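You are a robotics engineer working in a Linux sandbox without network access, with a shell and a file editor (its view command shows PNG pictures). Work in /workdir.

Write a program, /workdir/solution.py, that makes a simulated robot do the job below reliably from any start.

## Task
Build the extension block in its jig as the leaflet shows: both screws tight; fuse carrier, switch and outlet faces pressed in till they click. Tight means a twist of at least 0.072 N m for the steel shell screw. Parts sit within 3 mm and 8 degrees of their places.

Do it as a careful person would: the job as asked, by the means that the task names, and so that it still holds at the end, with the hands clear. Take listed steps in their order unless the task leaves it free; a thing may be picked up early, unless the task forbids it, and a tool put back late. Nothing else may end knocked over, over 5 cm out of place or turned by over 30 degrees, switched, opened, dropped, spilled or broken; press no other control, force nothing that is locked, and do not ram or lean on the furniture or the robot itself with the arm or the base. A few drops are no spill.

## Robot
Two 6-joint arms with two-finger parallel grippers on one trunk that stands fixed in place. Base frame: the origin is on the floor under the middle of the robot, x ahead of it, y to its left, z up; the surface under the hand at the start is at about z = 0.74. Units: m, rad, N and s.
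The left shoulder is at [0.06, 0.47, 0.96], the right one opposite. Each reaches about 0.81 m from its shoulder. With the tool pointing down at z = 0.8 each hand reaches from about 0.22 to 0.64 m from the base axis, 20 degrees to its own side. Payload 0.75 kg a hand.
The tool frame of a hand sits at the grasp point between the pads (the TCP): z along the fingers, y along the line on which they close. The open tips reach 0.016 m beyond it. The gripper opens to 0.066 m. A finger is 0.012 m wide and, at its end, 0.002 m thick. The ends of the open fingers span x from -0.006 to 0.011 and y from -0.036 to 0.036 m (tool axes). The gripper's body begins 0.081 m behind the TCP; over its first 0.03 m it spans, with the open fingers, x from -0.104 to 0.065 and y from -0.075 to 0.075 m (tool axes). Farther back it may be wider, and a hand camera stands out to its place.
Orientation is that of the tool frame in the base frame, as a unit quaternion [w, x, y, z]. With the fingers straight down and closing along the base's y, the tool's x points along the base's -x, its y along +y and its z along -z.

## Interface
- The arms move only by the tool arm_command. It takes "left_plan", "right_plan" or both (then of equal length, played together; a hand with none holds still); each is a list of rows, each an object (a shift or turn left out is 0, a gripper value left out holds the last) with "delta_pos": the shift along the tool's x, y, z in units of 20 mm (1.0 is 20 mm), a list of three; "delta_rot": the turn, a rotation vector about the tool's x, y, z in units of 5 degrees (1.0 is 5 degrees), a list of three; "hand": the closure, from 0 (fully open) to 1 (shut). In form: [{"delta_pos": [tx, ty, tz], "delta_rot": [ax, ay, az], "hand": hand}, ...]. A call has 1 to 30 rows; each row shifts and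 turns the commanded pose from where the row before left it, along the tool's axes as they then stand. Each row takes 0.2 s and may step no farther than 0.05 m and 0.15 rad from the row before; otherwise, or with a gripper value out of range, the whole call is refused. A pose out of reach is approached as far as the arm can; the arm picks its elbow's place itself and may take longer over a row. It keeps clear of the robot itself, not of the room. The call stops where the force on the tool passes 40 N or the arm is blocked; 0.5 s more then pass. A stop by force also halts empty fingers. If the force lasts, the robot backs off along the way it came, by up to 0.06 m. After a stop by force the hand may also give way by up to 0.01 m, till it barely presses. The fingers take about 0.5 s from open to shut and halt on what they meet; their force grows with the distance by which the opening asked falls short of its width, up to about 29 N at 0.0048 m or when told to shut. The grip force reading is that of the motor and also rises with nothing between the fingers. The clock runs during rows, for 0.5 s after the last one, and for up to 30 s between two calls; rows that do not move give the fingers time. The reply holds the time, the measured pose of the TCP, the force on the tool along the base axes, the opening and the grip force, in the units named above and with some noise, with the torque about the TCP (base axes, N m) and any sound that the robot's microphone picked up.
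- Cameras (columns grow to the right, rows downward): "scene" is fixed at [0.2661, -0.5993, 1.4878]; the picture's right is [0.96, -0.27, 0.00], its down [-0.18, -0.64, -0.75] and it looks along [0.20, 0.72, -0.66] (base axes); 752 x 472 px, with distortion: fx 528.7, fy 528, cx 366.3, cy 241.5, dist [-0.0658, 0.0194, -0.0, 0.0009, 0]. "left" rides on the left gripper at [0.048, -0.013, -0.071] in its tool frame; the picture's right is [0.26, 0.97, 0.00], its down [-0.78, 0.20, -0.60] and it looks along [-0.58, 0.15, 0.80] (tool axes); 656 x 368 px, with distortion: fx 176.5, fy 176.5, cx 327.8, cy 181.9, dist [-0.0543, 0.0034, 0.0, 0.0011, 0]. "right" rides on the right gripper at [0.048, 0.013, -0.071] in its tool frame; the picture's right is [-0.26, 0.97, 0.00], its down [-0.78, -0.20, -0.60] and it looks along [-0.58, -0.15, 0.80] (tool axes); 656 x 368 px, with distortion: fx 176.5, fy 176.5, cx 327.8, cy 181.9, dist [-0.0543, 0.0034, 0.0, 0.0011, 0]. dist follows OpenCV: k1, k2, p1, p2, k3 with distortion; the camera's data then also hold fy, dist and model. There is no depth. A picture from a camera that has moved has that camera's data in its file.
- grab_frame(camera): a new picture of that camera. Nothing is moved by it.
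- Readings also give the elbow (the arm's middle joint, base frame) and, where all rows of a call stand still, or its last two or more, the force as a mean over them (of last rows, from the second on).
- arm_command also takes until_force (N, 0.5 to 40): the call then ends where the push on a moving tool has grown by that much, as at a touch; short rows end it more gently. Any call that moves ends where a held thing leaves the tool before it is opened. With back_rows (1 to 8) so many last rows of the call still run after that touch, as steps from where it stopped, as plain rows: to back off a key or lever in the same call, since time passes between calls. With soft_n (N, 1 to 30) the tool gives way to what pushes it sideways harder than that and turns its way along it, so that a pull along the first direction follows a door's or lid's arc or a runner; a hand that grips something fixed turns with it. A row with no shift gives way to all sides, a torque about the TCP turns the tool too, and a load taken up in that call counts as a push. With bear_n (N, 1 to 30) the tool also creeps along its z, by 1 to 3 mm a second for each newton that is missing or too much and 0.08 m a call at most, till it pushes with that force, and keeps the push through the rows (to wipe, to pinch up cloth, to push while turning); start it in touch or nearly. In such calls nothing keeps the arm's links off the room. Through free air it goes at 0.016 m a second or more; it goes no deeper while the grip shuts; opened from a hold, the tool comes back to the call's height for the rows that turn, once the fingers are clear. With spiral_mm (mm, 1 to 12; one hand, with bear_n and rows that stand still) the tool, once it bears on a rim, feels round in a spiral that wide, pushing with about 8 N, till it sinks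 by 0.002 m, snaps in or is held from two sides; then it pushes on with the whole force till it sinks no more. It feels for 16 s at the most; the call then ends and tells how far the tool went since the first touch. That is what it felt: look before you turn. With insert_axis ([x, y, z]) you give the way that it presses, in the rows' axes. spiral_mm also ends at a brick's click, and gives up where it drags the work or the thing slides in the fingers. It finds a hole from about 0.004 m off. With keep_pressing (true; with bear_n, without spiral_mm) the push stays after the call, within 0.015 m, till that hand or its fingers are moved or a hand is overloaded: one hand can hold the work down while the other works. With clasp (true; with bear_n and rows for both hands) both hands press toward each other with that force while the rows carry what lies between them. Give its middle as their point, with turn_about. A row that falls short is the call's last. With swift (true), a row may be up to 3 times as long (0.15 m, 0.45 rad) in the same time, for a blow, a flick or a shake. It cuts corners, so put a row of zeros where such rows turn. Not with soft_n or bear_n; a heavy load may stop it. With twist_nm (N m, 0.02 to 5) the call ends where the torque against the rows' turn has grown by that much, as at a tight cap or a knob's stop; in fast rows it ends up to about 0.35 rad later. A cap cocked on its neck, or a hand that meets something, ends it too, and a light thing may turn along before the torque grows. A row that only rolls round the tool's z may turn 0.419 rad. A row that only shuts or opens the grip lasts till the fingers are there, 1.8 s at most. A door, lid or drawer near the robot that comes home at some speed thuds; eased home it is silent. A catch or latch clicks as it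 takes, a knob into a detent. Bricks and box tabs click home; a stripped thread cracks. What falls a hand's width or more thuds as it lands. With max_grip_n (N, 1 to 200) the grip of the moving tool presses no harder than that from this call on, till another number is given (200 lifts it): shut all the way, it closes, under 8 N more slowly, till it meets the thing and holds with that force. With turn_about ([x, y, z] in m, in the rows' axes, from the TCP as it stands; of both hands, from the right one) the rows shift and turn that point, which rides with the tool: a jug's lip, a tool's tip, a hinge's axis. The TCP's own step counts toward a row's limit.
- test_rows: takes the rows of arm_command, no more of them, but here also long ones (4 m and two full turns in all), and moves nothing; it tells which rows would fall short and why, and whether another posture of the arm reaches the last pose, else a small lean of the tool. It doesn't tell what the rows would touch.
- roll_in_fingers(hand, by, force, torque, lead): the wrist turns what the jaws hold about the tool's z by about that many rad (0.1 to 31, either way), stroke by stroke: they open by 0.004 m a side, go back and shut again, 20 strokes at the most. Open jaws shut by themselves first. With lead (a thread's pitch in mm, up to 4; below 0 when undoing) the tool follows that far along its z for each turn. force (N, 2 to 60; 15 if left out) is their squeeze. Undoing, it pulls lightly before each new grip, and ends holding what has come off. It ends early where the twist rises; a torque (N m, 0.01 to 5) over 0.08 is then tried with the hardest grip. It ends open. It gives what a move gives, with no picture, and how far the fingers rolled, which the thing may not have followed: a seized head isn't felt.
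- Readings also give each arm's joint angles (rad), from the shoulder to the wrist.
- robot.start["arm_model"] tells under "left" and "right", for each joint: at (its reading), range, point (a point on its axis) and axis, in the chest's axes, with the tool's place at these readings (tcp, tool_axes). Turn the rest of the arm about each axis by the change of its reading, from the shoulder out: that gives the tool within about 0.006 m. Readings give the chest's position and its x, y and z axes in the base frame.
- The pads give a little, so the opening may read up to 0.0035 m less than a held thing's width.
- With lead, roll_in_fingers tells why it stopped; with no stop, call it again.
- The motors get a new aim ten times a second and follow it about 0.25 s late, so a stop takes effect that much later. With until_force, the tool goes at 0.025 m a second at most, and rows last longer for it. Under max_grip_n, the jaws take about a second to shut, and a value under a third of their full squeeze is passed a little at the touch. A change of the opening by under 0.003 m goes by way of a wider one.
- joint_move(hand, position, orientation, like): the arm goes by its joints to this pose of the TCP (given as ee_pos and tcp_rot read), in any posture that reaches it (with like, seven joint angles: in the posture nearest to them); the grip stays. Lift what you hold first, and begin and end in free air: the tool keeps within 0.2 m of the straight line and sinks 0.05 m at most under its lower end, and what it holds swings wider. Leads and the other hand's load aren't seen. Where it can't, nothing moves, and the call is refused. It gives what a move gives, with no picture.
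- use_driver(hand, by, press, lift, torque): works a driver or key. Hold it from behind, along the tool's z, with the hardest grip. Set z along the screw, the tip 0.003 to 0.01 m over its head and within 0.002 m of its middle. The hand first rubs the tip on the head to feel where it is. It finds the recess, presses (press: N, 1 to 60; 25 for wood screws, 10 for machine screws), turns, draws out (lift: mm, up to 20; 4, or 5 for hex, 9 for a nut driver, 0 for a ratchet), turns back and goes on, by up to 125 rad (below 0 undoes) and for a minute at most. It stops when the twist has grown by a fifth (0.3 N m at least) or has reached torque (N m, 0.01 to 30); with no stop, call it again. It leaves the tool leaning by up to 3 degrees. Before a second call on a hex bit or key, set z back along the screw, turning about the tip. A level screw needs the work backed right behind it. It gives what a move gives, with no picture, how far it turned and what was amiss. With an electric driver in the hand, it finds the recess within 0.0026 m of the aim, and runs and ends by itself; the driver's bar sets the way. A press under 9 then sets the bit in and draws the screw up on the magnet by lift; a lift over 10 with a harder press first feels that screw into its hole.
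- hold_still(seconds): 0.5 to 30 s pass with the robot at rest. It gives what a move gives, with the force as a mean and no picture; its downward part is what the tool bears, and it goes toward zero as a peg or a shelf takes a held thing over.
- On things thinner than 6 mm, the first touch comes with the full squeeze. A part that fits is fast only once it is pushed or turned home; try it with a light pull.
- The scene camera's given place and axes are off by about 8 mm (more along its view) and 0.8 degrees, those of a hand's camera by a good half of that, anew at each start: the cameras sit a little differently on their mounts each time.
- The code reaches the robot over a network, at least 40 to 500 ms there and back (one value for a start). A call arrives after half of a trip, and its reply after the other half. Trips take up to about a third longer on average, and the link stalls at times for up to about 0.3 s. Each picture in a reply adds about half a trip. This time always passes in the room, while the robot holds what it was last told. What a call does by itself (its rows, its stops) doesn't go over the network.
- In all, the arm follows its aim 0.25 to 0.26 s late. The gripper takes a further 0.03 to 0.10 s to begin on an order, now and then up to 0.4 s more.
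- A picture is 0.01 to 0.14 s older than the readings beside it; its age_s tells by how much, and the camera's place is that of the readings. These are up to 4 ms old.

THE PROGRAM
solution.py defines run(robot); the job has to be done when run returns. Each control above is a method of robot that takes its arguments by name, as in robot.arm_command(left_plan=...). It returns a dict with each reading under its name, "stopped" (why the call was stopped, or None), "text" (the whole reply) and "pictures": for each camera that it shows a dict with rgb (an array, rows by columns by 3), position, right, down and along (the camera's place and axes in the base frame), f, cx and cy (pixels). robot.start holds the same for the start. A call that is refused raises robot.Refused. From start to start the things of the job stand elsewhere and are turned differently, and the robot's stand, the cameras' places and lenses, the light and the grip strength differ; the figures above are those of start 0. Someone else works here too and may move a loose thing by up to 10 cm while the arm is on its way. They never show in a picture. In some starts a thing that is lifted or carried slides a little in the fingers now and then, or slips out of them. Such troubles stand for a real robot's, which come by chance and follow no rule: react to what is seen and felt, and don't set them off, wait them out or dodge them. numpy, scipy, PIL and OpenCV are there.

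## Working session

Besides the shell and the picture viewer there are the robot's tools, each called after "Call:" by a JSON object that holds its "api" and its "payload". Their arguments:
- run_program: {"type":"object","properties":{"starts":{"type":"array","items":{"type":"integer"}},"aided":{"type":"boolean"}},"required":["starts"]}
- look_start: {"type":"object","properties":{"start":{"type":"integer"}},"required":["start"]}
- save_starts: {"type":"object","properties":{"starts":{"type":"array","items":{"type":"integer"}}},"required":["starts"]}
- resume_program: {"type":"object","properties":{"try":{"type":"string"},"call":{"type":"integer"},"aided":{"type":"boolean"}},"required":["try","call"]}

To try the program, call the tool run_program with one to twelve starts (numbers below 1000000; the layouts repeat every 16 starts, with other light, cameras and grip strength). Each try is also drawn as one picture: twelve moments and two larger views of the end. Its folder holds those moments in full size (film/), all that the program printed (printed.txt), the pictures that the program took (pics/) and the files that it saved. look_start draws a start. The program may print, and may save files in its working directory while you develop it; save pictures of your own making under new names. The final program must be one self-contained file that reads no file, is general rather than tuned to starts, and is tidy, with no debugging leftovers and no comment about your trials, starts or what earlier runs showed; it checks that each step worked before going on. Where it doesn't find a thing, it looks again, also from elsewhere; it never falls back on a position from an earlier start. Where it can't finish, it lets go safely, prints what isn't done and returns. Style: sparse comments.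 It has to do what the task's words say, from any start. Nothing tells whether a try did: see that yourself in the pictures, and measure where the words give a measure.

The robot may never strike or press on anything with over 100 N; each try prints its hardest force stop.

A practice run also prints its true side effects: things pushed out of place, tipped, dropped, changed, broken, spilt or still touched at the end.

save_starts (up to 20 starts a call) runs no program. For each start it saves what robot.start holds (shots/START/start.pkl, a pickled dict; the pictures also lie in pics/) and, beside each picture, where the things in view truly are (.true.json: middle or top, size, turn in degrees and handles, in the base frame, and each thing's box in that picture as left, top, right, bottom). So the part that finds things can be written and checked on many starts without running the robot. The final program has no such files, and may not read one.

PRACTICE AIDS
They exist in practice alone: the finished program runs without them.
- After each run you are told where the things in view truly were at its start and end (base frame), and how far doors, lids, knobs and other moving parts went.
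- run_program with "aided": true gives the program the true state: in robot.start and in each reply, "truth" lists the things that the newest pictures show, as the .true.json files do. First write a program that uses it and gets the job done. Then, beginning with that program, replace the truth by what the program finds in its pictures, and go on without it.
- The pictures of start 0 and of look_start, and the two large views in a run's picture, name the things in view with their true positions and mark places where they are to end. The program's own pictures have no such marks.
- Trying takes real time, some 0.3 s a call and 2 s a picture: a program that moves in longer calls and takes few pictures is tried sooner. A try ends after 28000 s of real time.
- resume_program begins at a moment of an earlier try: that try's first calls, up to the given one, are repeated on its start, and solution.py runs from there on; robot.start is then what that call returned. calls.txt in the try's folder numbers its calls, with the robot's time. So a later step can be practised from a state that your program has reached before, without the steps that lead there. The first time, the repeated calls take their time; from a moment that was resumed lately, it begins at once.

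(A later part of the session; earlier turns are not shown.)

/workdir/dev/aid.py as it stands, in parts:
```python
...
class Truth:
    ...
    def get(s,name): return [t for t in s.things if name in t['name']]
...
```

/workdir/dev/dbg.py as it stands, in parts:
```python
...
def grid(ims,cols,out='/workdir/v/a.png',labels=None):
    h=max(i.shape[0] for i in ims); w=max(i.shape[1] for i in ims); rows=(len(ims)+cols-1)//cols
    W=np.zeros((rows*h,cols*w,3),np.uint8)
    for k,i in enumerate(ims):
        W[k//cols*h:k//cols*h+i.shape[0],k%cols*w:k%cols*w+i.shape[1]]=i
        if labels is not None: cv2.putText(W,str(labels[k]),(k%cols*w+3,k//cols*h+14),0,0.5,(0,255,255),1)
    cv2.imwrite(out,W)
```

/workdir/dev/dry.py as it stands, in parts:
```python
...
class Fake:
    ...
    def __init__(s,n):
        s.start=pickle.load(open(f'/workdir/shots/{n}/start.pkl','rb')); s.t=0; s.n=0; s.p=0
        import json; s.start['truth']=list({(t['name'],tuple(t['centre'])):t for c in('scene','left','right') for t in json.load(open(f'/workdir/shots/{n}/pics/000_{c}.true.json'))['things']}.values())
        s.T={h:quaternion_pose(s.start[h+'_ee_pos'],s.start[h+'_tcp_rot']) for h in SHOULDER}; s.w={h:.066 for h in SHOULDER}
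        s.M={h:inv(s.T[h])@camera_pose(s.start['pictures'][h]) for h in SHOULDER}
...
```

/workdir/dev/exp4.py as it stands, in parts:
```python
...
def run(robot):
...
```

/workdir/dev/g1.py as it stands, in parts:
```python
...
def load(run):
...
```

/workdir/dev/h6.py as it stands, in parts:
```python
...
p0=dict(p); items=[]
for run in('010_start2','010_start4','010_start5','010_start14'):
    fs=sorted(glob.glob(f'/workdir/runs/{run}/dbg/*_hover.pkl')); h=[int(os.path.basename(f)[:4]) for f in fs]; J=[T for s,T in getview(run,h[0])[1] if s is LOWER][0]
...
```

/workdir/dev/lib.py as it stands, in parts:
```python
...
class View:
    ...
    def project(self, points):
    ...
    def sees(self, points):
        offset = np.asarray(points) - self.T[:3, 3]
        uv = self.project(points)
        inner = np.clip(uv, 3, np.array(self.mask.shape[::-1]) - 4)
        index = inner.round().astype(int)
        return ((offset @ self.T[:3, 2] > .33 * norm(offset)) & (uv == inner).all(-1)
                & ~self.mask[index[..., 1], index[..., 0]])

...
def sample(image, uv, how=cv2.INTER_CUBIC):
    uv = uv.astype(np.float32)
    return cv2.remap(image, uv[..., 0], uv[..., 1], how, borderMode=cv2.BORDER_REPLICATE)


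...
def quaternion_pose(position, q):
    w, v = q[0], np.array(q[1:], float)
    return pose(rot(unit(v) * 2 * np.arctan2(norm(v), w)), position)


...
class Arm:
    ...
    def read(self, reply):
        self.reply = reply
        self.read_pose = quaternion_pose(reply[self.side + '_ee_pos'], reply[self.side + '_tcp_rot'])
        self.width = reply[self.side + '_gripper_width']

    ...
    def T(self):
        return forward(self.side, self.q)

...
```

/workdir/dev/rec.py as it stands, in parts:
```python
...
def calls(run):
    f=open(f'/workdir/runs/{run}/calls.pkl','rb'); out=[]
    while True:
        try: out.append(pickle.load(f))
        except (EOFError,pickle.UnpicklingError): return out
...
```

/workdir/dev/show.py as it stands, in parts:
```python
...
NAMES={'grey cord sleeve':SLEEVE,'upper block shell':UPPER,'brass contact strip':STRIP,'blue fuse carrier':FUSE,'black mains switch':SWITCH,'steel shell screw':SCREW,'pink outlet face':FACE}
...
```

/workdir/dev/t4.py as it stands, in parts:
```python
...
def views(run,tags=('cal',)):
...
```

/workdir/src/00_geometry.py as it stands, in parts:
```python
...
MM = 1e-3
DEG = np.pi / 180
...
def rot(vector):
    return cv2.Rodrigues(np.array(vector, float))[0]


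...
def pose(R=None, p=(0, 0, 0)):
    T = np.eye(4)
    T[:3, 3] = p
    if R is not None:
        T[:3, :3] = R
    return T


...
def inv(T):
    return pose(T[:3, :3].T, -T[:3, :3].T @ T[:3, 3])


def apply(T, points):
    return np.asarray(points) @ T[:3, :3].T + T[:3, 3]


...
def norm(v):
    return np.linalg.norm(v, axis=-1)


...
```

```bash
cd /workdir/runs/010_start4; grep -v slide log.txt | cut -c1-230 | sed -n 164,330p | grep -v "^.*held \|corner \[" | head -110
```

```text
[355 738s c60]   at [ 0.3 -1.5 -0.3 -1.7 -0.5 -2.1]
[356 740s c60]   width 16.8 [-0.3 -2.1 -1.1 -5.9  3.8  0.7]
[361 749s c61] hover shell 0.47 246 [-0.8  0.   1.   0.6 -1.9 -0.7] part in seat [  2.7   5.5  16.6   2.6 -12.9 -17.6]
[361 749s c61] q [ 0.772  1.013  0.824 -0.033  1.33  -0.785] tilt 2.31
[364 755s c61] TRIAL cord sleeve peck [0. 0.] no pre [ 0.1  1.   8.2  0.2  2.7 -4.9] end [-0.5 -0.1  1.9  4.3  4.2  1.1] 6s
[365 755s c61] rim shell 0.47 234 [-0.9  0.   0.8  1.5  2.5 -0.1] part in seat [   2.6   -0.6    2.4   10.2 -102.1   11.4]
[365 755s c61] true [106.  -1.  14.] yaw 0 tilt 1 z [0.756, 0.777]
[381 780s c61] again shell 0.46 222 [-0.3  0.5  1.  -0.2  2.1 -9.5] part in seat [ -0.3  -0.    9.6 -11.7 103.3   5. ]
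[386 792s c61]       scrub [-0.6, 1.3, 4.8] [-1.4, 2.2, 5.1] [-1.8, -0.7, 0.4]
[387 793s c61] TRIAL cord sleeve scrub [0.2 0.6] OK pre [ 0.3  1.5  6.4  4.5 -0.1 -3.8] end [-1.7 -0.3  0.4 -1.4  2.7  7.5] 13s
[395 813s c62]       scrub [-0.8, 1.3, 5.0] [-1.0, 2.0, 4.9] [-0.2, 0.9, 4.7] [-0.2, 1.3, 4.7] [-1.8, -0.2, 0.2]
[396 814s c62] TRIAL cord sleeve scrub [0.2 0.8] OK pre [-0.1 -0.   8.2 -8.2  1.2 -4.2] end [-1.6  0.6  0.2  5.8  1.4  4.9] 20s
[400 837s c62] TRIAL cord sleeve spiral [-0.9  0.1] no pre [ 2.2  0.3  4.6 -1.1 -2.9 -3.9] end [  1.3   1.1   4.4  14.6  15.6 -17.3] 20s
[406 843s c62] again shell 0.52 270 [ -0.4  -0.    1.2   0.8   2.6 -13.1] part in seat [   4.9  -11.1    8.8  -23.8 -129.1    6.1]
[409 848s c62] TRIAL cord sleeve peck [0. 0.] OK pre [ 1.3  0.7  0.6 -3.5  1.4  1.9] end [ 1.2  0.8  0.3  0.8 -2.8  0.4] 6s
[410 848s c62] in shell 0.45 200 [-0.   0.   0.8  0.7  2.5 -3.4] part in seat [-0.3 -0.1  0.2  2.4 83.3 -2.8]
[410 848s c62] true [106.  -1.  13.] yaw -1 tilt 4 z [0.754, 0.776]
[412 851s c62]   press 3 [-0.7  0.3 -0.5  5.6 -3.4 -3. ] [-7.5, -7.5, 8.4]
[413 852s c62]   press 6 [-0.9  0.4 -0.6  5.6 -3.5 -3. ] [-2.3, -3.0, 13.3]
[417 858s c62] done cord sleeve true [106.  -1.  13.] yaw -2 tilt 0 z [0.755, 0.775]
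[417 858s c63] plan upper shell 0.46
[420 869s c64] refit upper shell 0.73 [ 6.3 -2.2  0.2 -2.3  0.1 10.5]
[420 869s c64] pick upper shell left cost 0.46 tilt 7.63 q [-0.913  0.771  1.377 -0.103  0.89  -2.435]
[423 874s c64]   at [ 0.3  2.6 -4.4  2.6  2.4 -0.3]
[424 876s c64]   width 12.6 [-1.7  1.9 -4.5  1.   6.4 -3.4]
[428 884s c64]    >> arm_command  heard: snap
[429 884s c64] hover shell 0.82 26 [-1.   0.  -0.   0.8 -0.1 -7. ] part in seat [  0.5  -4.1   6.4 -16.7   9.5   0.4]
[429 884s c64] q [-0.751  0.921  0.997 -0.191  1.089 -2.272] tilt 12.59
[432 888s c64] TRIAL upper shell peck [0. 0.] no pre [ 1.6 -1.5  7.2 -1.7 -3.   3. ] end [ 2.3  0.   7.1  7.8 -5.7 -2.7] 5s
[433 888s c65] rim shell 0 0 [0. 0. 0. 0. 0. 0.] part in seat [  4.8  -1.7   6.5  -1.    7.8 -20.6]
[433 888s c65] true [ 8. -4. 61.] yaw 1 tilt 86 z [0.778, 0.848]
[451 932s c65]       scrub [3.5, -1.8, 7.1] [4.1, 0.1, 7.3] [2.8, 0.9, 7.2] [3.5, 1.9, 7.3] [1.6, 2.1, 7.0] [3.8, 2.3, 7.2] [1.1, 3.4, 7.1]
[452 933s c65] TRIAL upper shell scrub [0. 0.] no pre [ 3.  -2.4  7.4 -1.6 -3.  -5.6] end [  3.5   1.5   7.2   8.6 -12.6  -2.5] 31s
[454 934s c65] again shell 0 0 [0. 0. 0. 0. 0. 0.] part in seat [  1.2  -1.3   6.9  -9.9  87.6 -18.3]
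[457 940s c65] TRIAL upper shell peck [0. 0.] no pre [ 2.8 -2.7  8.  -1.4 -7.1 -5.9] end [ 4.7 -0.8  8.1 -0.1 -8.5 -6. ] 6s
[475 982s c66]       scrub [4.2, -1.0, 8.2] [4.8, -0.3, 8.1] [4.7, -0.1, 8.1] [4.9, -0.2, 8.2] [4.2, 2.1, 8.5] [4.4, 1.6, 8.5] [3.7, 1.6, 8.2]
[476 983s c66] TRIAL upper shell scrub [0. 0.] no pre [ 2.7 -2.3  7.8 -2.1 -1.2 -4.8] end [  5.6   0.9   8.5   9.2 -23.4   3.6] 31s
[478 984s c66] again shell 0 0 [0. 0. 0. 0. 0. 0.] part in seat [  2.8  -0.6   2.9   4.3 111.4  -5.6]
[481 990s c66] TRIAL upper shell peck [0. 0.] OK pre [ 1.2 -5.7  2.9 -3.7  2.3 -6.9] end [ 3.6 -3.2  2.2 -5.2 -2.4 -6.2] 6s
[482 990s c66] in shell 0.83 31 [-0.7  0.  -0.   1.  -0.1 -7.9] part in seat [  5.1  -3.4   0.2 -16.1  60.8  10.9]
[482 990s c66] true [ 4. -6. 59.] yaw 5 tilt 87 z [0.769, 0.853]
[484 994s c66]   press 3 [  3.5  -4.6  -1.1   3.3  -0.  -10.4] [8.6, -7.0, -0.9]
[485 995s c66]   press 6 [ 3.1 -4.6 -1.1  4.  -1.3 -7.1] [7.4, -7.2, 2.7]
[489 1000s c66] done upper shell true [ 0. -2. 58.] yaw 5 tilt 101 z [0.761, 0.858]
[489 1000s c69] plan screw 4.86
[489 1000s c87]   rest 4.86
[492 1030s c87] refit screw 0.3 [  1.3  -1.8  -0.   -0.1   1.  149.6]
[492 1030s c87] pick screw left cost 4.86 tilt 0.06 q [-1.086  0.913  1.055 -0.001  1.174  0.595]
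[495 1034s c87]   at [-1.  -0.4  1.1  3.5  2.1  1.3]
[496 1036s c87]   width 0.0 [-1.  -0.4  1.1 -2.5 -0.8 -8.2]
[502 1044s c88] set down screw [   0. -110.    0.] [-0.  -1.2 -1.   1.6 -1.  -2. ]
[504 1048s c90] plan screw 4.86
[504 1048s c107]   rest 4.86
[506 1068s c107] refit screw 0.28 [ 7.5 -2.7 -0.   0.3  0.3  0.9]
[506 1068s c107] pick screw left cost 4.86 tilt 0.03 q [-0.98   0.914  1.054 -0.     1.174  0.588]
[509 1072s c107]   at [-0.9 -0.7 -0.7  0.3 -3.8 -4.9]
[510 1075s c107]   width 1.6 [-0.2  0.2 -0.9  4.7 -5.1  0.7]
[516 1082s c107] set down screw [   0. -110.    0.] [-0.4 -1.5  0.7 -2.1 -4.6  1.5]
[520 1090s c110] refit screw 0.33 [   2.3   -6.8    0.     0.8    0.4 -132.2]
[520 1090s c110] pick screw left cost 4.86 tilt 0.05 q [-0.994  0.913  1.049  0.     1.181  0.708]
[523 1094s c110]   at [-1.3  2.1 -5.6  9.7  1.8 -6.5]
[524 1096s c110]   width 2.0 [-2.3  3.3 -7.  18.4  7.1 -6.7]
[527 1106s c110]    >> arm_command  heard: pop
[528 1111s c110]    >> arm_command  heard: pop
[530 1113s c110] hover shell 0.31 108 [ 1.9  0.9  0.   3.7  0.2 18.4] part in seat [ -2.5  -3.3  20.2 -12.1  -2.5  -9.5]
[530 1113s c110] q [-0.713  0.821  1.151 -0.012  1.163 -2.284] tilt 0.75
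[533 1119s c110] TRIAL screw peck [0. 0.] no pre [ 2.6  0.9 19.2  5.9 -7.1  6. ] end [  3.3   1.5  18.5   9.3 -12.9  -6.4] 6s
[534 1119s c110] rim shell 0.35 111 [ 2.3  1.4  0.1  3.6  0.5 19.9] part in seat [ 1.7 -0.1 20.7  9.5 -4.5 -9.5]
[534 1119s c110] true [  28. -153.   10.] yaw 163 tilt 0 z [0.752, 0.772]
[552 1162s c111]       scrub [3.3, -0.5, 20.5] [4.1, 0.5, 19.7] [4.0, 0.6, 19.3] [3.9, 0.4, 19.3] [3.1, 0.1, 19.1] [3.9, 0.1, 19.0] [3.8, 0.6, 18.7]
[553 1163s c111] TRIAL screw scrub [0. 0.] no pre [ 3.2 -0.7 20.7  4.7 -8.1 -6.6] end [ 4.  -0.2 18.3  1.6 -8.   0.4] 32s
[555 1165s c111] again shell 0.33 110 [ 0.3  1.5  0.3  4.5  0.3 21. ] part in seat [   6.    -2.8   15.9  -17.7 -101.    -2.1]
[558 1170s c111] TRIAL screw peck [0. 0.] no pre [ 1.4 -4.5 16.9 -7.1  3.4 -7.6] end [ 3.6 -1.5 16.4  2.7  2.1 -5.3] 6s
[569 1188s c111]       scrub [1.8, -1.3, 13.2]
[570 1189s c111] TRIAL screw scrub [0. 0.] OK pre [ 3.2 -0.8 18.1 -1.4 -2.4 -5.4] end [ 2.  -1.2 13.1 -1.3  0.6 -4.7] 6s
[571 1189s c111] in shell 0.12 119 [-1.1  0.8  0.4  1.1  0.5 -4.1] part in seat [  0.5  -3.9  15.4  -0.5 -96.5  19. ]
[571 1189s c111] true [  33. -152.   10.] yaw 165 tilt 0 z [0.752, 0.772]
[572 1191s c111]   press 3 [   1.6   -0.8   15.1    4.5 -100.5   -3.5] [3.5, -5.4, 17.2]
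[573 1192s c111]   press 6 [   1.8   -0.7   15.1    4.5 -100.5   -3.6] [-4.8, 3.3, 18.7]
[574 1194s c111] true [  33. -152.   10.] yaw 165 tilt 0 z [0.752, 0.772]
[577 1197s c111] released true [  34. -152.   10.] yaw 165 tilt 0 z [0.752, 0.772]
[577 1197s c111] q [-0.708  0.855  1.164  0.     1.123  0.861]
[583 1216s c112] at [-1.081 -2.095  0.325 -0.901 -2.133 -5.735]
[584 1270s c112]    >> roll_in_fingers the twist at the wrist rose to the torque asked for fingers rolled: 0.192 strokes: 2 stopped: the twist at the wrist rose to the torque asked for
[584 1270s c112] rolled 3 [   2.4   -1.3    4.6   13.7    2.  -856.5] true [  33. -152.   10.] yaw 165 tilt 0 z [0.752, 0.772]
[585 1338s c112]    >> roll_in_fingers  fingers rolled: 0.524 strokes: 3
[585 1338s c112] rolled 6 [    1.8    -2.9    -0.1    46.9    54.3 -2246.1] true [  33. -151.   10.] yaw 165 tilt 0 z [0.752, 0.772]
[586 1401s c112]    >> roll_in_fingers the force on the tool changed by as much as was asked; the commanded pose is now the measured one stopped: the force on the tool changed by as much as was asked; the commanded pose is now the
[586 1401s c112] rolled 12 [   -1.3    -6.5     2.2    50.1    61.7 -2259. ] true [  30. -153.   10.] yaw 164 tilt 0 z [0.752, 0.772]
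[587 1449s c112]    >> roll_in_fingers the arm has no room for the strokes fingers rolled: 0.052 strokes: 3 stopped: the arm has no room for the strokes
[587 1449s c112] rolled 25 [    1.4    -1.9     0.4    55.5    66.9 -2250.4] true [  33. -151.   10.] yaw 165 tilt 0 z [0.752, 0.772]
[590 1452s c112] done screw true [  34. -143.   10.] yaw 164 tilt 0 z [0.752, 0.772]
[590 1452s c113] plan screw None
[590 1452s c124]   rest 5.78
[595 1482s c125] refit screw 0.61 [ 0.5  0.9 -0.   0.1 -0.1 -0.1]
[595 1482s c125] pick screw right cost 5.78 tilt 15.0 q [ 0.856  0.655  1.591 -0.295  1.002 -1.068]
[598 1486s c125]   at [ 0.8 -1.   0.7 -2.6 -5.4 -3. ]
[599 1488s c125]   width 7.9 [ 1.2 -0.9  0.7 -3.9 -7.  -1.1]
[606 1506s c126] set down screw [   0. -110.    0.] [ 0.9 -0.4  3.   4.  -4.5 -3.1]
[608 1510s c128] plan screw 4.87
[608 1510s c146]   rest 4.87
[610 1540s c146]    >> arm_command  heard: thud, thud
[611 1540s c146] refit screw 0.48 [   0.7   -1.1   -0.     0.1    0.  -143.5]
[611 1540s c146] pick screw left cost 4.87 tilt 0.0 q [-0.987  0.891  1.098  0.     1.152  0.725]
[614 1544s c146]   at [ 0.1 -0.2 -1.6  0.2 -2.3  4.5]
[615 1546s c146]   width 0.2 [ 0.2 -0.5 -1.8 -2.6 -2.2  4.6]
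[621 1554s c147] set down screw [   0. -110.    0.] [  0.8  -0.4  -2.4  -0.8  -5.3 -10.3]
[626 1571s c150] refit screw 0.22 [ 3.1  0.3  0.  -0.1  0.1  1.6]
[626 1571s c150] pick screw right cost 4.87 tilt 0.01 q [ 1.019  1.041  0.792  0.     1.308 -0.555]
[629 1575s c150]   at [-1.8 -0.1 -2.1  1.4  5.2  2.1]
```

View /workdir/v/a.png

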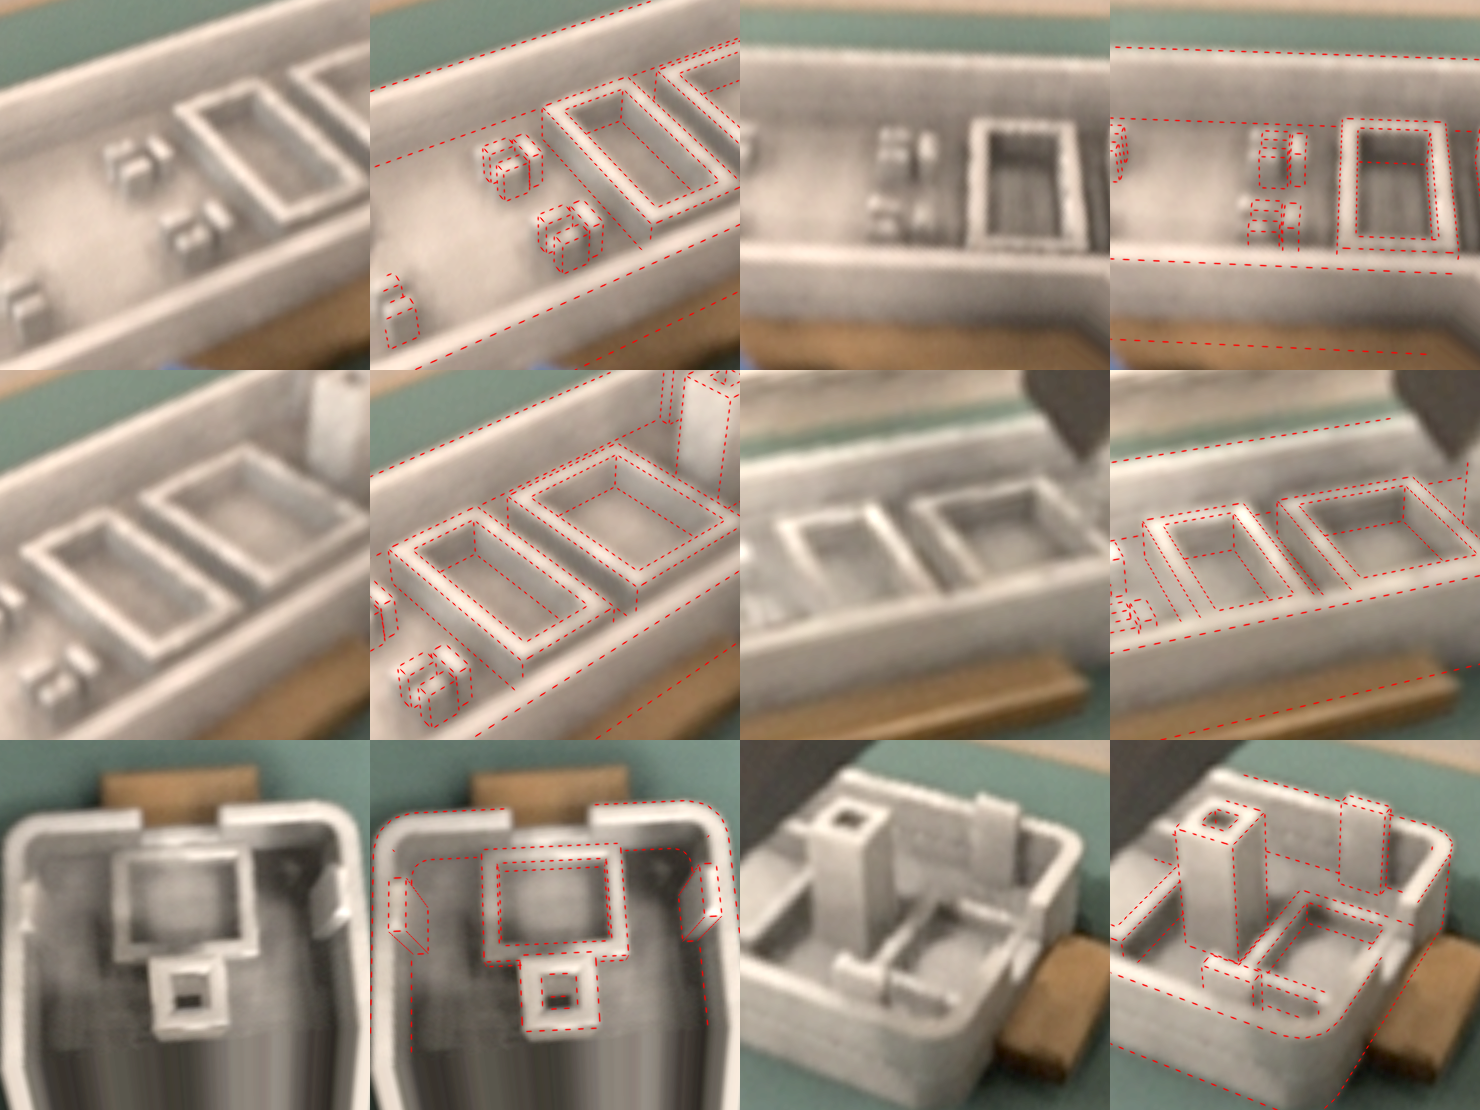

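```bash
cd /workdir/dev; cat > m1.py <<'E'
from show import *
import re
for run in('010_start2','010_start4','010_start5','010_start14'):
    L=calls(run); log=open(f'/workdir/runs/{run}/log.txt').read().split('\n'); print(run); cur=None
    for ln in log:
        m=re.match(r'\[(\d+) (\d+)s c\d+\] +(\w+) ?(.*)',ln)
        if not m: continue
        c,w,rest=int(m[1]),m[3],m[4]
        if w=='pick':
            side='left' if 'left' in rest else 'right'; key=rest.split(' '+side)[0]; cur=None; print(); print(' ',c,key,side[0],end=':')
            if c>470 and run[-1]=='4': break
        if w in('width','hover','TRIAL','set') or (w=='held' and cur is not None and cur[2]==0):
            r=L[c][2]; T=quaternion_pose(r[side+'_ee_pos'],r[side+'_tcp_rot']); ts=[t for t in r.get('truth',[]) if key in t['name'] and t['name'] in NAMES]
            if not ts: print(' ?',end=''); continue
            t=min(ts,key=lambda t:norm(t['centre']-T[:3,3])); p=apply(inv(T),t['centre'])*1e3
            if w=='width': cur=[p,t,0]; continue
            if cur is None: continue
            cur[2]=1; d=p-cur[0]; s=f"({d[0]:.0f},{d[2]:.0f},t{t['tilt']})"
            if w=='TRIAL': s=' '+rest.replace(key+' ','')[:2]+f"{(t['foot_top_z'][0]-.752)*1e3:.0f}"+s
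            else: s=' '+w[:2]+s
            print(s,end='')
    print()
E
python3 m1.py
```

```text
010_start2

  38 cord sleeve l:Traceback (most recent call last):
  File "/workdir/dev/m1.py", line 13, in <module>
    r=L[c][2]; T=quaternion_pose(r[side+'_ee_pos'],r[side+'_tcp_rot']); ts=[t for t in r.get('truth',[]) if key in t['name'] and t['name'] in NAMES]
                                 ~^^^^^^^^^^^^^^^^
KeyError: 'left_ee_pos'
```

```bash
cd /workdir/dev; sed -i "s/r=L\[c\]\[2\]; T=/r=L[c-(L[c][0]=='grab_frame')][2]; T=/" m1.py; python3 m1.py
```

```text
010_start2

  38 cord sleeve l: he(0,-0,t1) se(-5,1,t1)
  52 screw l: he(-0,-0,t1) se(-1,0,t1)
  68 screw r: he(-0,-0,t3) se(0,4,t7)
  84 outlet face l: he(-1,-0,t1) se(-3,1,t5)
  150 contact strip l: he(-1,5,t3) ho(1,4,t6) pe3(1,5,t1) co3(1,4,t7) co7(1,5,t5) sc3(2,4,t4) sc3(0,5,t1) sp3(-0,3,t2) pe3(1,3,t5)
  215 contact strip l: he(-1,0,t1) ho(1,-0,t1) pe3(1,1,t1) co3(2,0,t0) co3(2,-1,t1) sc3(2,0,t1) sc3(2,-0,t1) sp3(2,-1,t0) pe4(1,-2,t5)
  279 switch l: he(1,0,t1) ho(2,-0,t1) pe8(2,-0,t7) co10(3,-0,t1) sc12(2,-0,t1) pe9(-1,-0,t2)
  325 fuse carrier r: he(-1,0,t0) ho(-3,3,t3) pe9(-2,3,t2) co10(-3,2,t1) sc10(-2,2,t1) pe10(-3,3,t1)
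  370 cord sleeve r: he(0,0,t0) ho(1,-0,t0) pe7(1,0,t2) co7(1,0,t3) co3(1,-0,t3) sc6(3,1,t4) sc2(3,0,t4) sp1(3,0,t6) pe3(3,-1,t5) co3(4,-2,t11) sc3(4,-3,t11) pe3(4,-3,t14) co7(3,-3,t13) sc7(4,-3,t13) pe7(4,-3,t6) co7(4,-3,t6) sc7(4,-3,t6)
010_start4

  37 cord sleeve r: he(-1,0,t1) se(2,2,t4)
  53 fuse carrier r: he(0,-1,t0) se(-1,1,t6)
  70 outlet face l: he(-1,0,t1) se(-3,-1,t1)
  135 contact strip l: he(0,-0,t1) ho(-1,-0,t4) pe3(-2,0,t4) co3(-2,0,t2) co6(-1,1,t2) sc3(-1,1,t4) sc3(-1,0,t3) sp3(-2,-0,t0) pe7(-1,-2,t4)
  199 contact strip l: he(0,0,t1) ho(-1,1,t1) pe3(-1,1,t0) co6(-1,1,t2) co7(-1,1,t2) sc3(-1,-1,t5) sc4(-1,-1,t3) sp3(-2,-2,t4) pe8(-1,-2,t2)
  262 switch r: he(-0,0,t0) ho(-2,2,t2) pe9(-3,1,t10) co15(-3,1,t18) sc13(-3,1,t17) pe17(-3,1,t18)
  307 fuse carrier r: he(1,-0,t0) ho(-0,1,t1) pe10(-0,0,t1) co9(-1,1,t4) sc9(-1,1,t4) pe9(-1,1,t3)
  352 cord sleeve r: he(-1,0,t0) ho(-1,-2,t2) pe4(-1,-2,t1) co5(-0,-2,t5) co2(-1,-2,t5) sc3(-1,-2,t1) sc3(-1,-2,t1) sp7(-1,-3,t2) pe2(-1,-2,t4)
  420 upper shell l: ? ? ? ? ? ? ? ? ?
  492 screw l:
010_start5

  38 screw l: he(-0,-0,t3) se(2,-0,t8)
  52 screw l: he(0,-1,t2) se(2,-1,t1)
  66 outlet face l: he(-0,-1,t1) se(-2,1,t0)
  81 outlet face l: he(-0,0,t0) se(1,-0,t5)
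  144 contact strip l: he(-0,-0,t1) ho(-1,0,t1) pe10(-1,0,t0) co3(-1,1,t4) co3(-1,1,t4) sc6(-2,1,t4) sc8(-1,0,t4) sp3(-2,-0,t0) pe5(-1,-1,t1)
  208 contact strip l: he(-0,-0,t1) ho(-1,0,t0) pe3(-1,0,t1) co4(-0,0,t4) co3(-0,0,t4) sc4(-0,0,t4) sc3(-1,0,t4) sp3(-1,1,t4) pe3(0,1,t4)
  270 switch r: he(0,-0,t0) ho(3,2,t1) pe9(3,2,t2) co3(4,2,t6) sc8(4,2,t6) pe7(3,3,t2)
  317 fuse carrier r: he(-0,-0,t0) ho(1,3,t1) pe12(0,3,t1) co9(-1,3,t3) sc9(-1,4,t3) pe13(-0,4,t4)
  364 cord sleeve l: he(-0,1,t5) se(5,-0,t5)
  379 cord sleeve l: he(-10,54,t0) ho(-289,-165,t0) pe0(-265,-206,t0) co0(-247,-226,t0) co0(-247,-227,t0) sc0(-270,-206,t0) sc0(-267,-207,t0) sp0(-238,-235,t0) pe0(-243,-240,t0)
  457 upper shell l: ? ? ?
  479 screw l: he(0,29,t81) se(153,-24,t0)
  494 screw l: he(-1,30,t81) se(-6,-11,t0)
  508 screw l: he(0,28,t0) ho(-187,41,t0) pe0(-202,28,t0)
  544 screw l: he(-0,0,t4) se(8,-0,t7)
  559 screw l: he(-0,28,t81) se(11,-1,t81)
  574 screw r: he(1,28,t81) ho(-99,53,t81) pe-4(-98,38,t81)
  610 outlet face l: he(0,-0,t0) se(7,-0,t2)
  625 outlet face l: he(-1,-1,t13) se(0,-1,t17)
  639 outlet face l: he(0,0,t11) ho(-7,-0,t9) pe24(-7,-1,t7) co24(-7,-1,t7)
  676 outlet face l: he(-0,0,t0) se(2,1,t3)
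  690 outlet face l: he(0,1,t13) se(1,-0,t14)
  704 outlet face l: he(-1,1,t20) ho(-8,1,t32) pe24(-7,1,t34) co26(-7,2,t40) sc26(-7,2,t40) pe26(-7,2,t45) co26(-7,2,t45) sc23(-7,-1,t42) pe23(-7,-1,t34) co23(-8,-2,t34) sc23(-7,-1,t34)
010_start14

  38 cord sleeve l: he(0,1,t1) se(13,2,t2)
  53 switch l: he(1,-0,t1) se(-22,3,t3)
  69 outlet face l: he(0,0,t1) se(-21,1,t3)
  134 contact strip l: he(-0,0,t0) ho(-4,-0,t2) pe3(-4,0,t1) co3(-4,-1,t1) co3(-3,-0,t3) sc5(-3,0,t4) sc4(-3,-0,t1) sp3(-4,0,t1) pe4(-2,-1,t5)
  197 contact strip l: he(-0,0,t1) ho(-3,-0,t1) pe3(-4,-1,t1) co3(-3,-0,t3) co3(-4,0,t1) sc3(-4,-0,t1) sc3(-4,-1,t1) sp3(-3,-1,t1) pe7(-4,-2,t3) co5(-4,-1,t1)
  267 switch l: he(-1,1,t0) ho(-11,-1,t3) pe7(-11,-1,t1) co8(-11,-1,t3) sc10(-12,-1,t3) pe10(-11,-1,t1) co7(-11,-1,t2)
  320 fuse carrier r: he(1,0,t0) ho(-6,-3,t6) pe7(-7,-3,t0) co9(-6,-2,t6) sc10(-7,-2,t6) pe11(-6,-3,t12)
  366 cord sleeve l: he(-2,1,t1) ho(-18,-1,t1) pe6(-17,-1,t4) co7(-19,-1,t2) co2(-19,-1,t2) sc3(-17,-1,t2) sc3(-18,-1,t1) sp2(-19,-2,t2) pe6(-20,-2,t7) co6(-21,-1,t7) sc6(-21,-2,t8) pe15(-18,-2,t1) co7(-18,-1,t3) sc7(-17,-1,t1) pe5(-18,-1,t1) co7(-16,-1,t1) sc8(-17,-1,t0)
```

```bash
cd /workdir; python3 - <<'E'
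import json
d=json.load(open('shots/0/pics/000_scene.true.json'))
for t in d['things']: print(t['name'],t['centre'],t['size'],t['yaw'],t['tilt'],{k:v for k,v in t.items() if k not in('name','centre','size','yaw','tilt','box','foot_top_z')})
E
```

```text
grey cord sleeve [0.478, 0.155, 0.762] [0.031, 0.018, 0.02] -61.0 0 {}
upper block shell [0.389, 0.036, 0.759] [0.22, 0.056, 0.014] 98.0 0 {}
brass contact strip [0.59, 0.25, 0.761] [0.096, 0.004, 0.019] -90.0 0 {}
brass contact strip [0.55, 0.25, 0.761] [0.096, 0.004, 0.019] -90.0 0 {}
blue fuse carrier [0.492, 0.057, 0.767] [0.012, 0.028, 0.03] 131.0 0 {}
black mains switch [0.586, -0.243, 0.75] [0.02, 0.026, 0.032] -3.0 90 {}
steel shell screw [0.356, -0.136, 0.75] [0.009, 0.009, 0.02] 16.0 0 {}
steel shell screw [0.485, -0.123, 0.762] [0.009, 0.009, 0.02] -52.0 0 {}
pink outlet face [0.429, 0.324, 0.752] [0.031, 0.039, 0.012] 103.0 44 {}
pink outlet face [0.369, 0.198, 0.753] [0.031, 0.039, 0.012] 68.0 23 {}
pink outlet face [0.657, 0.337, 0.746] [0.031, 0.039, 0.012] -93.0 0 {}
cross screwdriver [0.444, -0.192, 0.858] [0.204, 0.034, 0.031] 92.0 88 {'handles': [[0.444, -0.195, 0.915]]}
extension block work board [0.505, 0.045, 0.775] [0.536, 0.25, 0.07] -90.0 0 {}
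lower block shell [0.55, 0.045, 0.765] [0.22, 0.056, 0.027] -90.0 0 {}
cross screwdriver [0.574, -0.289, 0.858] [0.204, 0.034, 0.031] 92.0 88 {'handles': [[0.574, -0.292, 0.915]]}
white socket module [0.45, -0.32, 0.765] [0.024, 0.039, 0.026] -90.0 0 {}
```

```bash
cd /workdir/dev; cat > m2.py <<'E'
from dbg import *
S=pickle.load(open('S7_0.pkl','rb'))
leaf=S.home@pose(rot(-X*30*DEG),np.array([0,128,-12])*MM)
g=np.stack(np.meshgrid(np.arange(-250,250,.36),np.arange(250,0,-.36)),-1); P=apply(leaf,np.stack([g[...,0],0*g[...,0],g[...,1]],-1)*MM)
best=np.zeros(P.shape[:2]); im=np.zeros(P.shape[:2]+(3,),np.uint8)
for v in S.views:
    w=v.sees(P)/norm(P-v.T[:3,3])**2*abs((P-v.T[:3,3])@leaf[:3,1])**.5; m=w>best; im[m]=sample(v.rgb,v.project(P))[m]; best[m]=w[m]
cv2.imwrite('/workdir/v/a.png',im[...,::-1])
E
python3 m2.py
```

```text
(no output)
```

View /workdir/v/a.png

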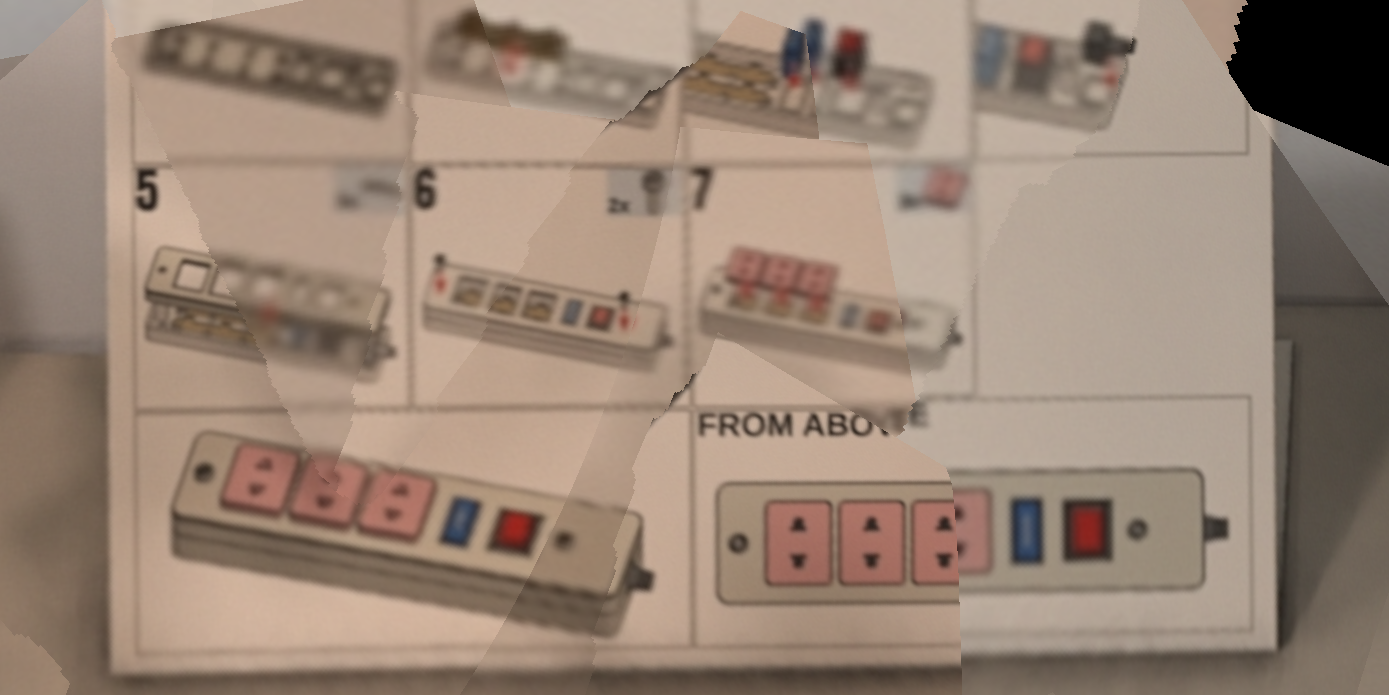

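```bash
cd /workdir/dev; cat > m3.py <<'E'
from dbg import *
ims=[];lab=[]
for s,ks in((0,(3,11)),(2,(4,12)),(3,(2,13)),(7,(5,10)),(9,(3,12)),(11,(6,14))):
    S=pickle.load(open(f'S7_{s}.pkl','rb'))
    for k in ks: ims.append(cv2.resize(S.views[k].rgb[...,::-1],None,fx=.78,fy=.78,interpolation=cv2.INTER_AREA)); lab.append(f'{s}:{k}')
grid(ims,3,labels=lab)
E
python3 m3.py; ls ../runs/00[789]*/calls.pkl
```

```text
../runs/007_start0/calls.pkl
../runs/007_start11/calls.pkl
../runs/007_start2/calls.pkl
../runs/007_start3/calls.pkl
../runs/007_start7/calls.pkl
../runs/007_start9/calls.pkl
../runs/008_start0/calls.pkl
../runs/008_start1/calls.pkl
../runs/008_start10/calls.pkl
../runs/008_start11/calls.pkl
../runs/008_start2/calls.pkl
../runs/008_start3/calls.pkl
../runs/008_start5/calls.pkl
../runs/008_start9/calls.pkl
../runs/009_start1/calls.pkl
../runs/009_start10/calls.pkl
../runs/009_start3/calls.pkl
../runs/009_start5/calls.pkl
```

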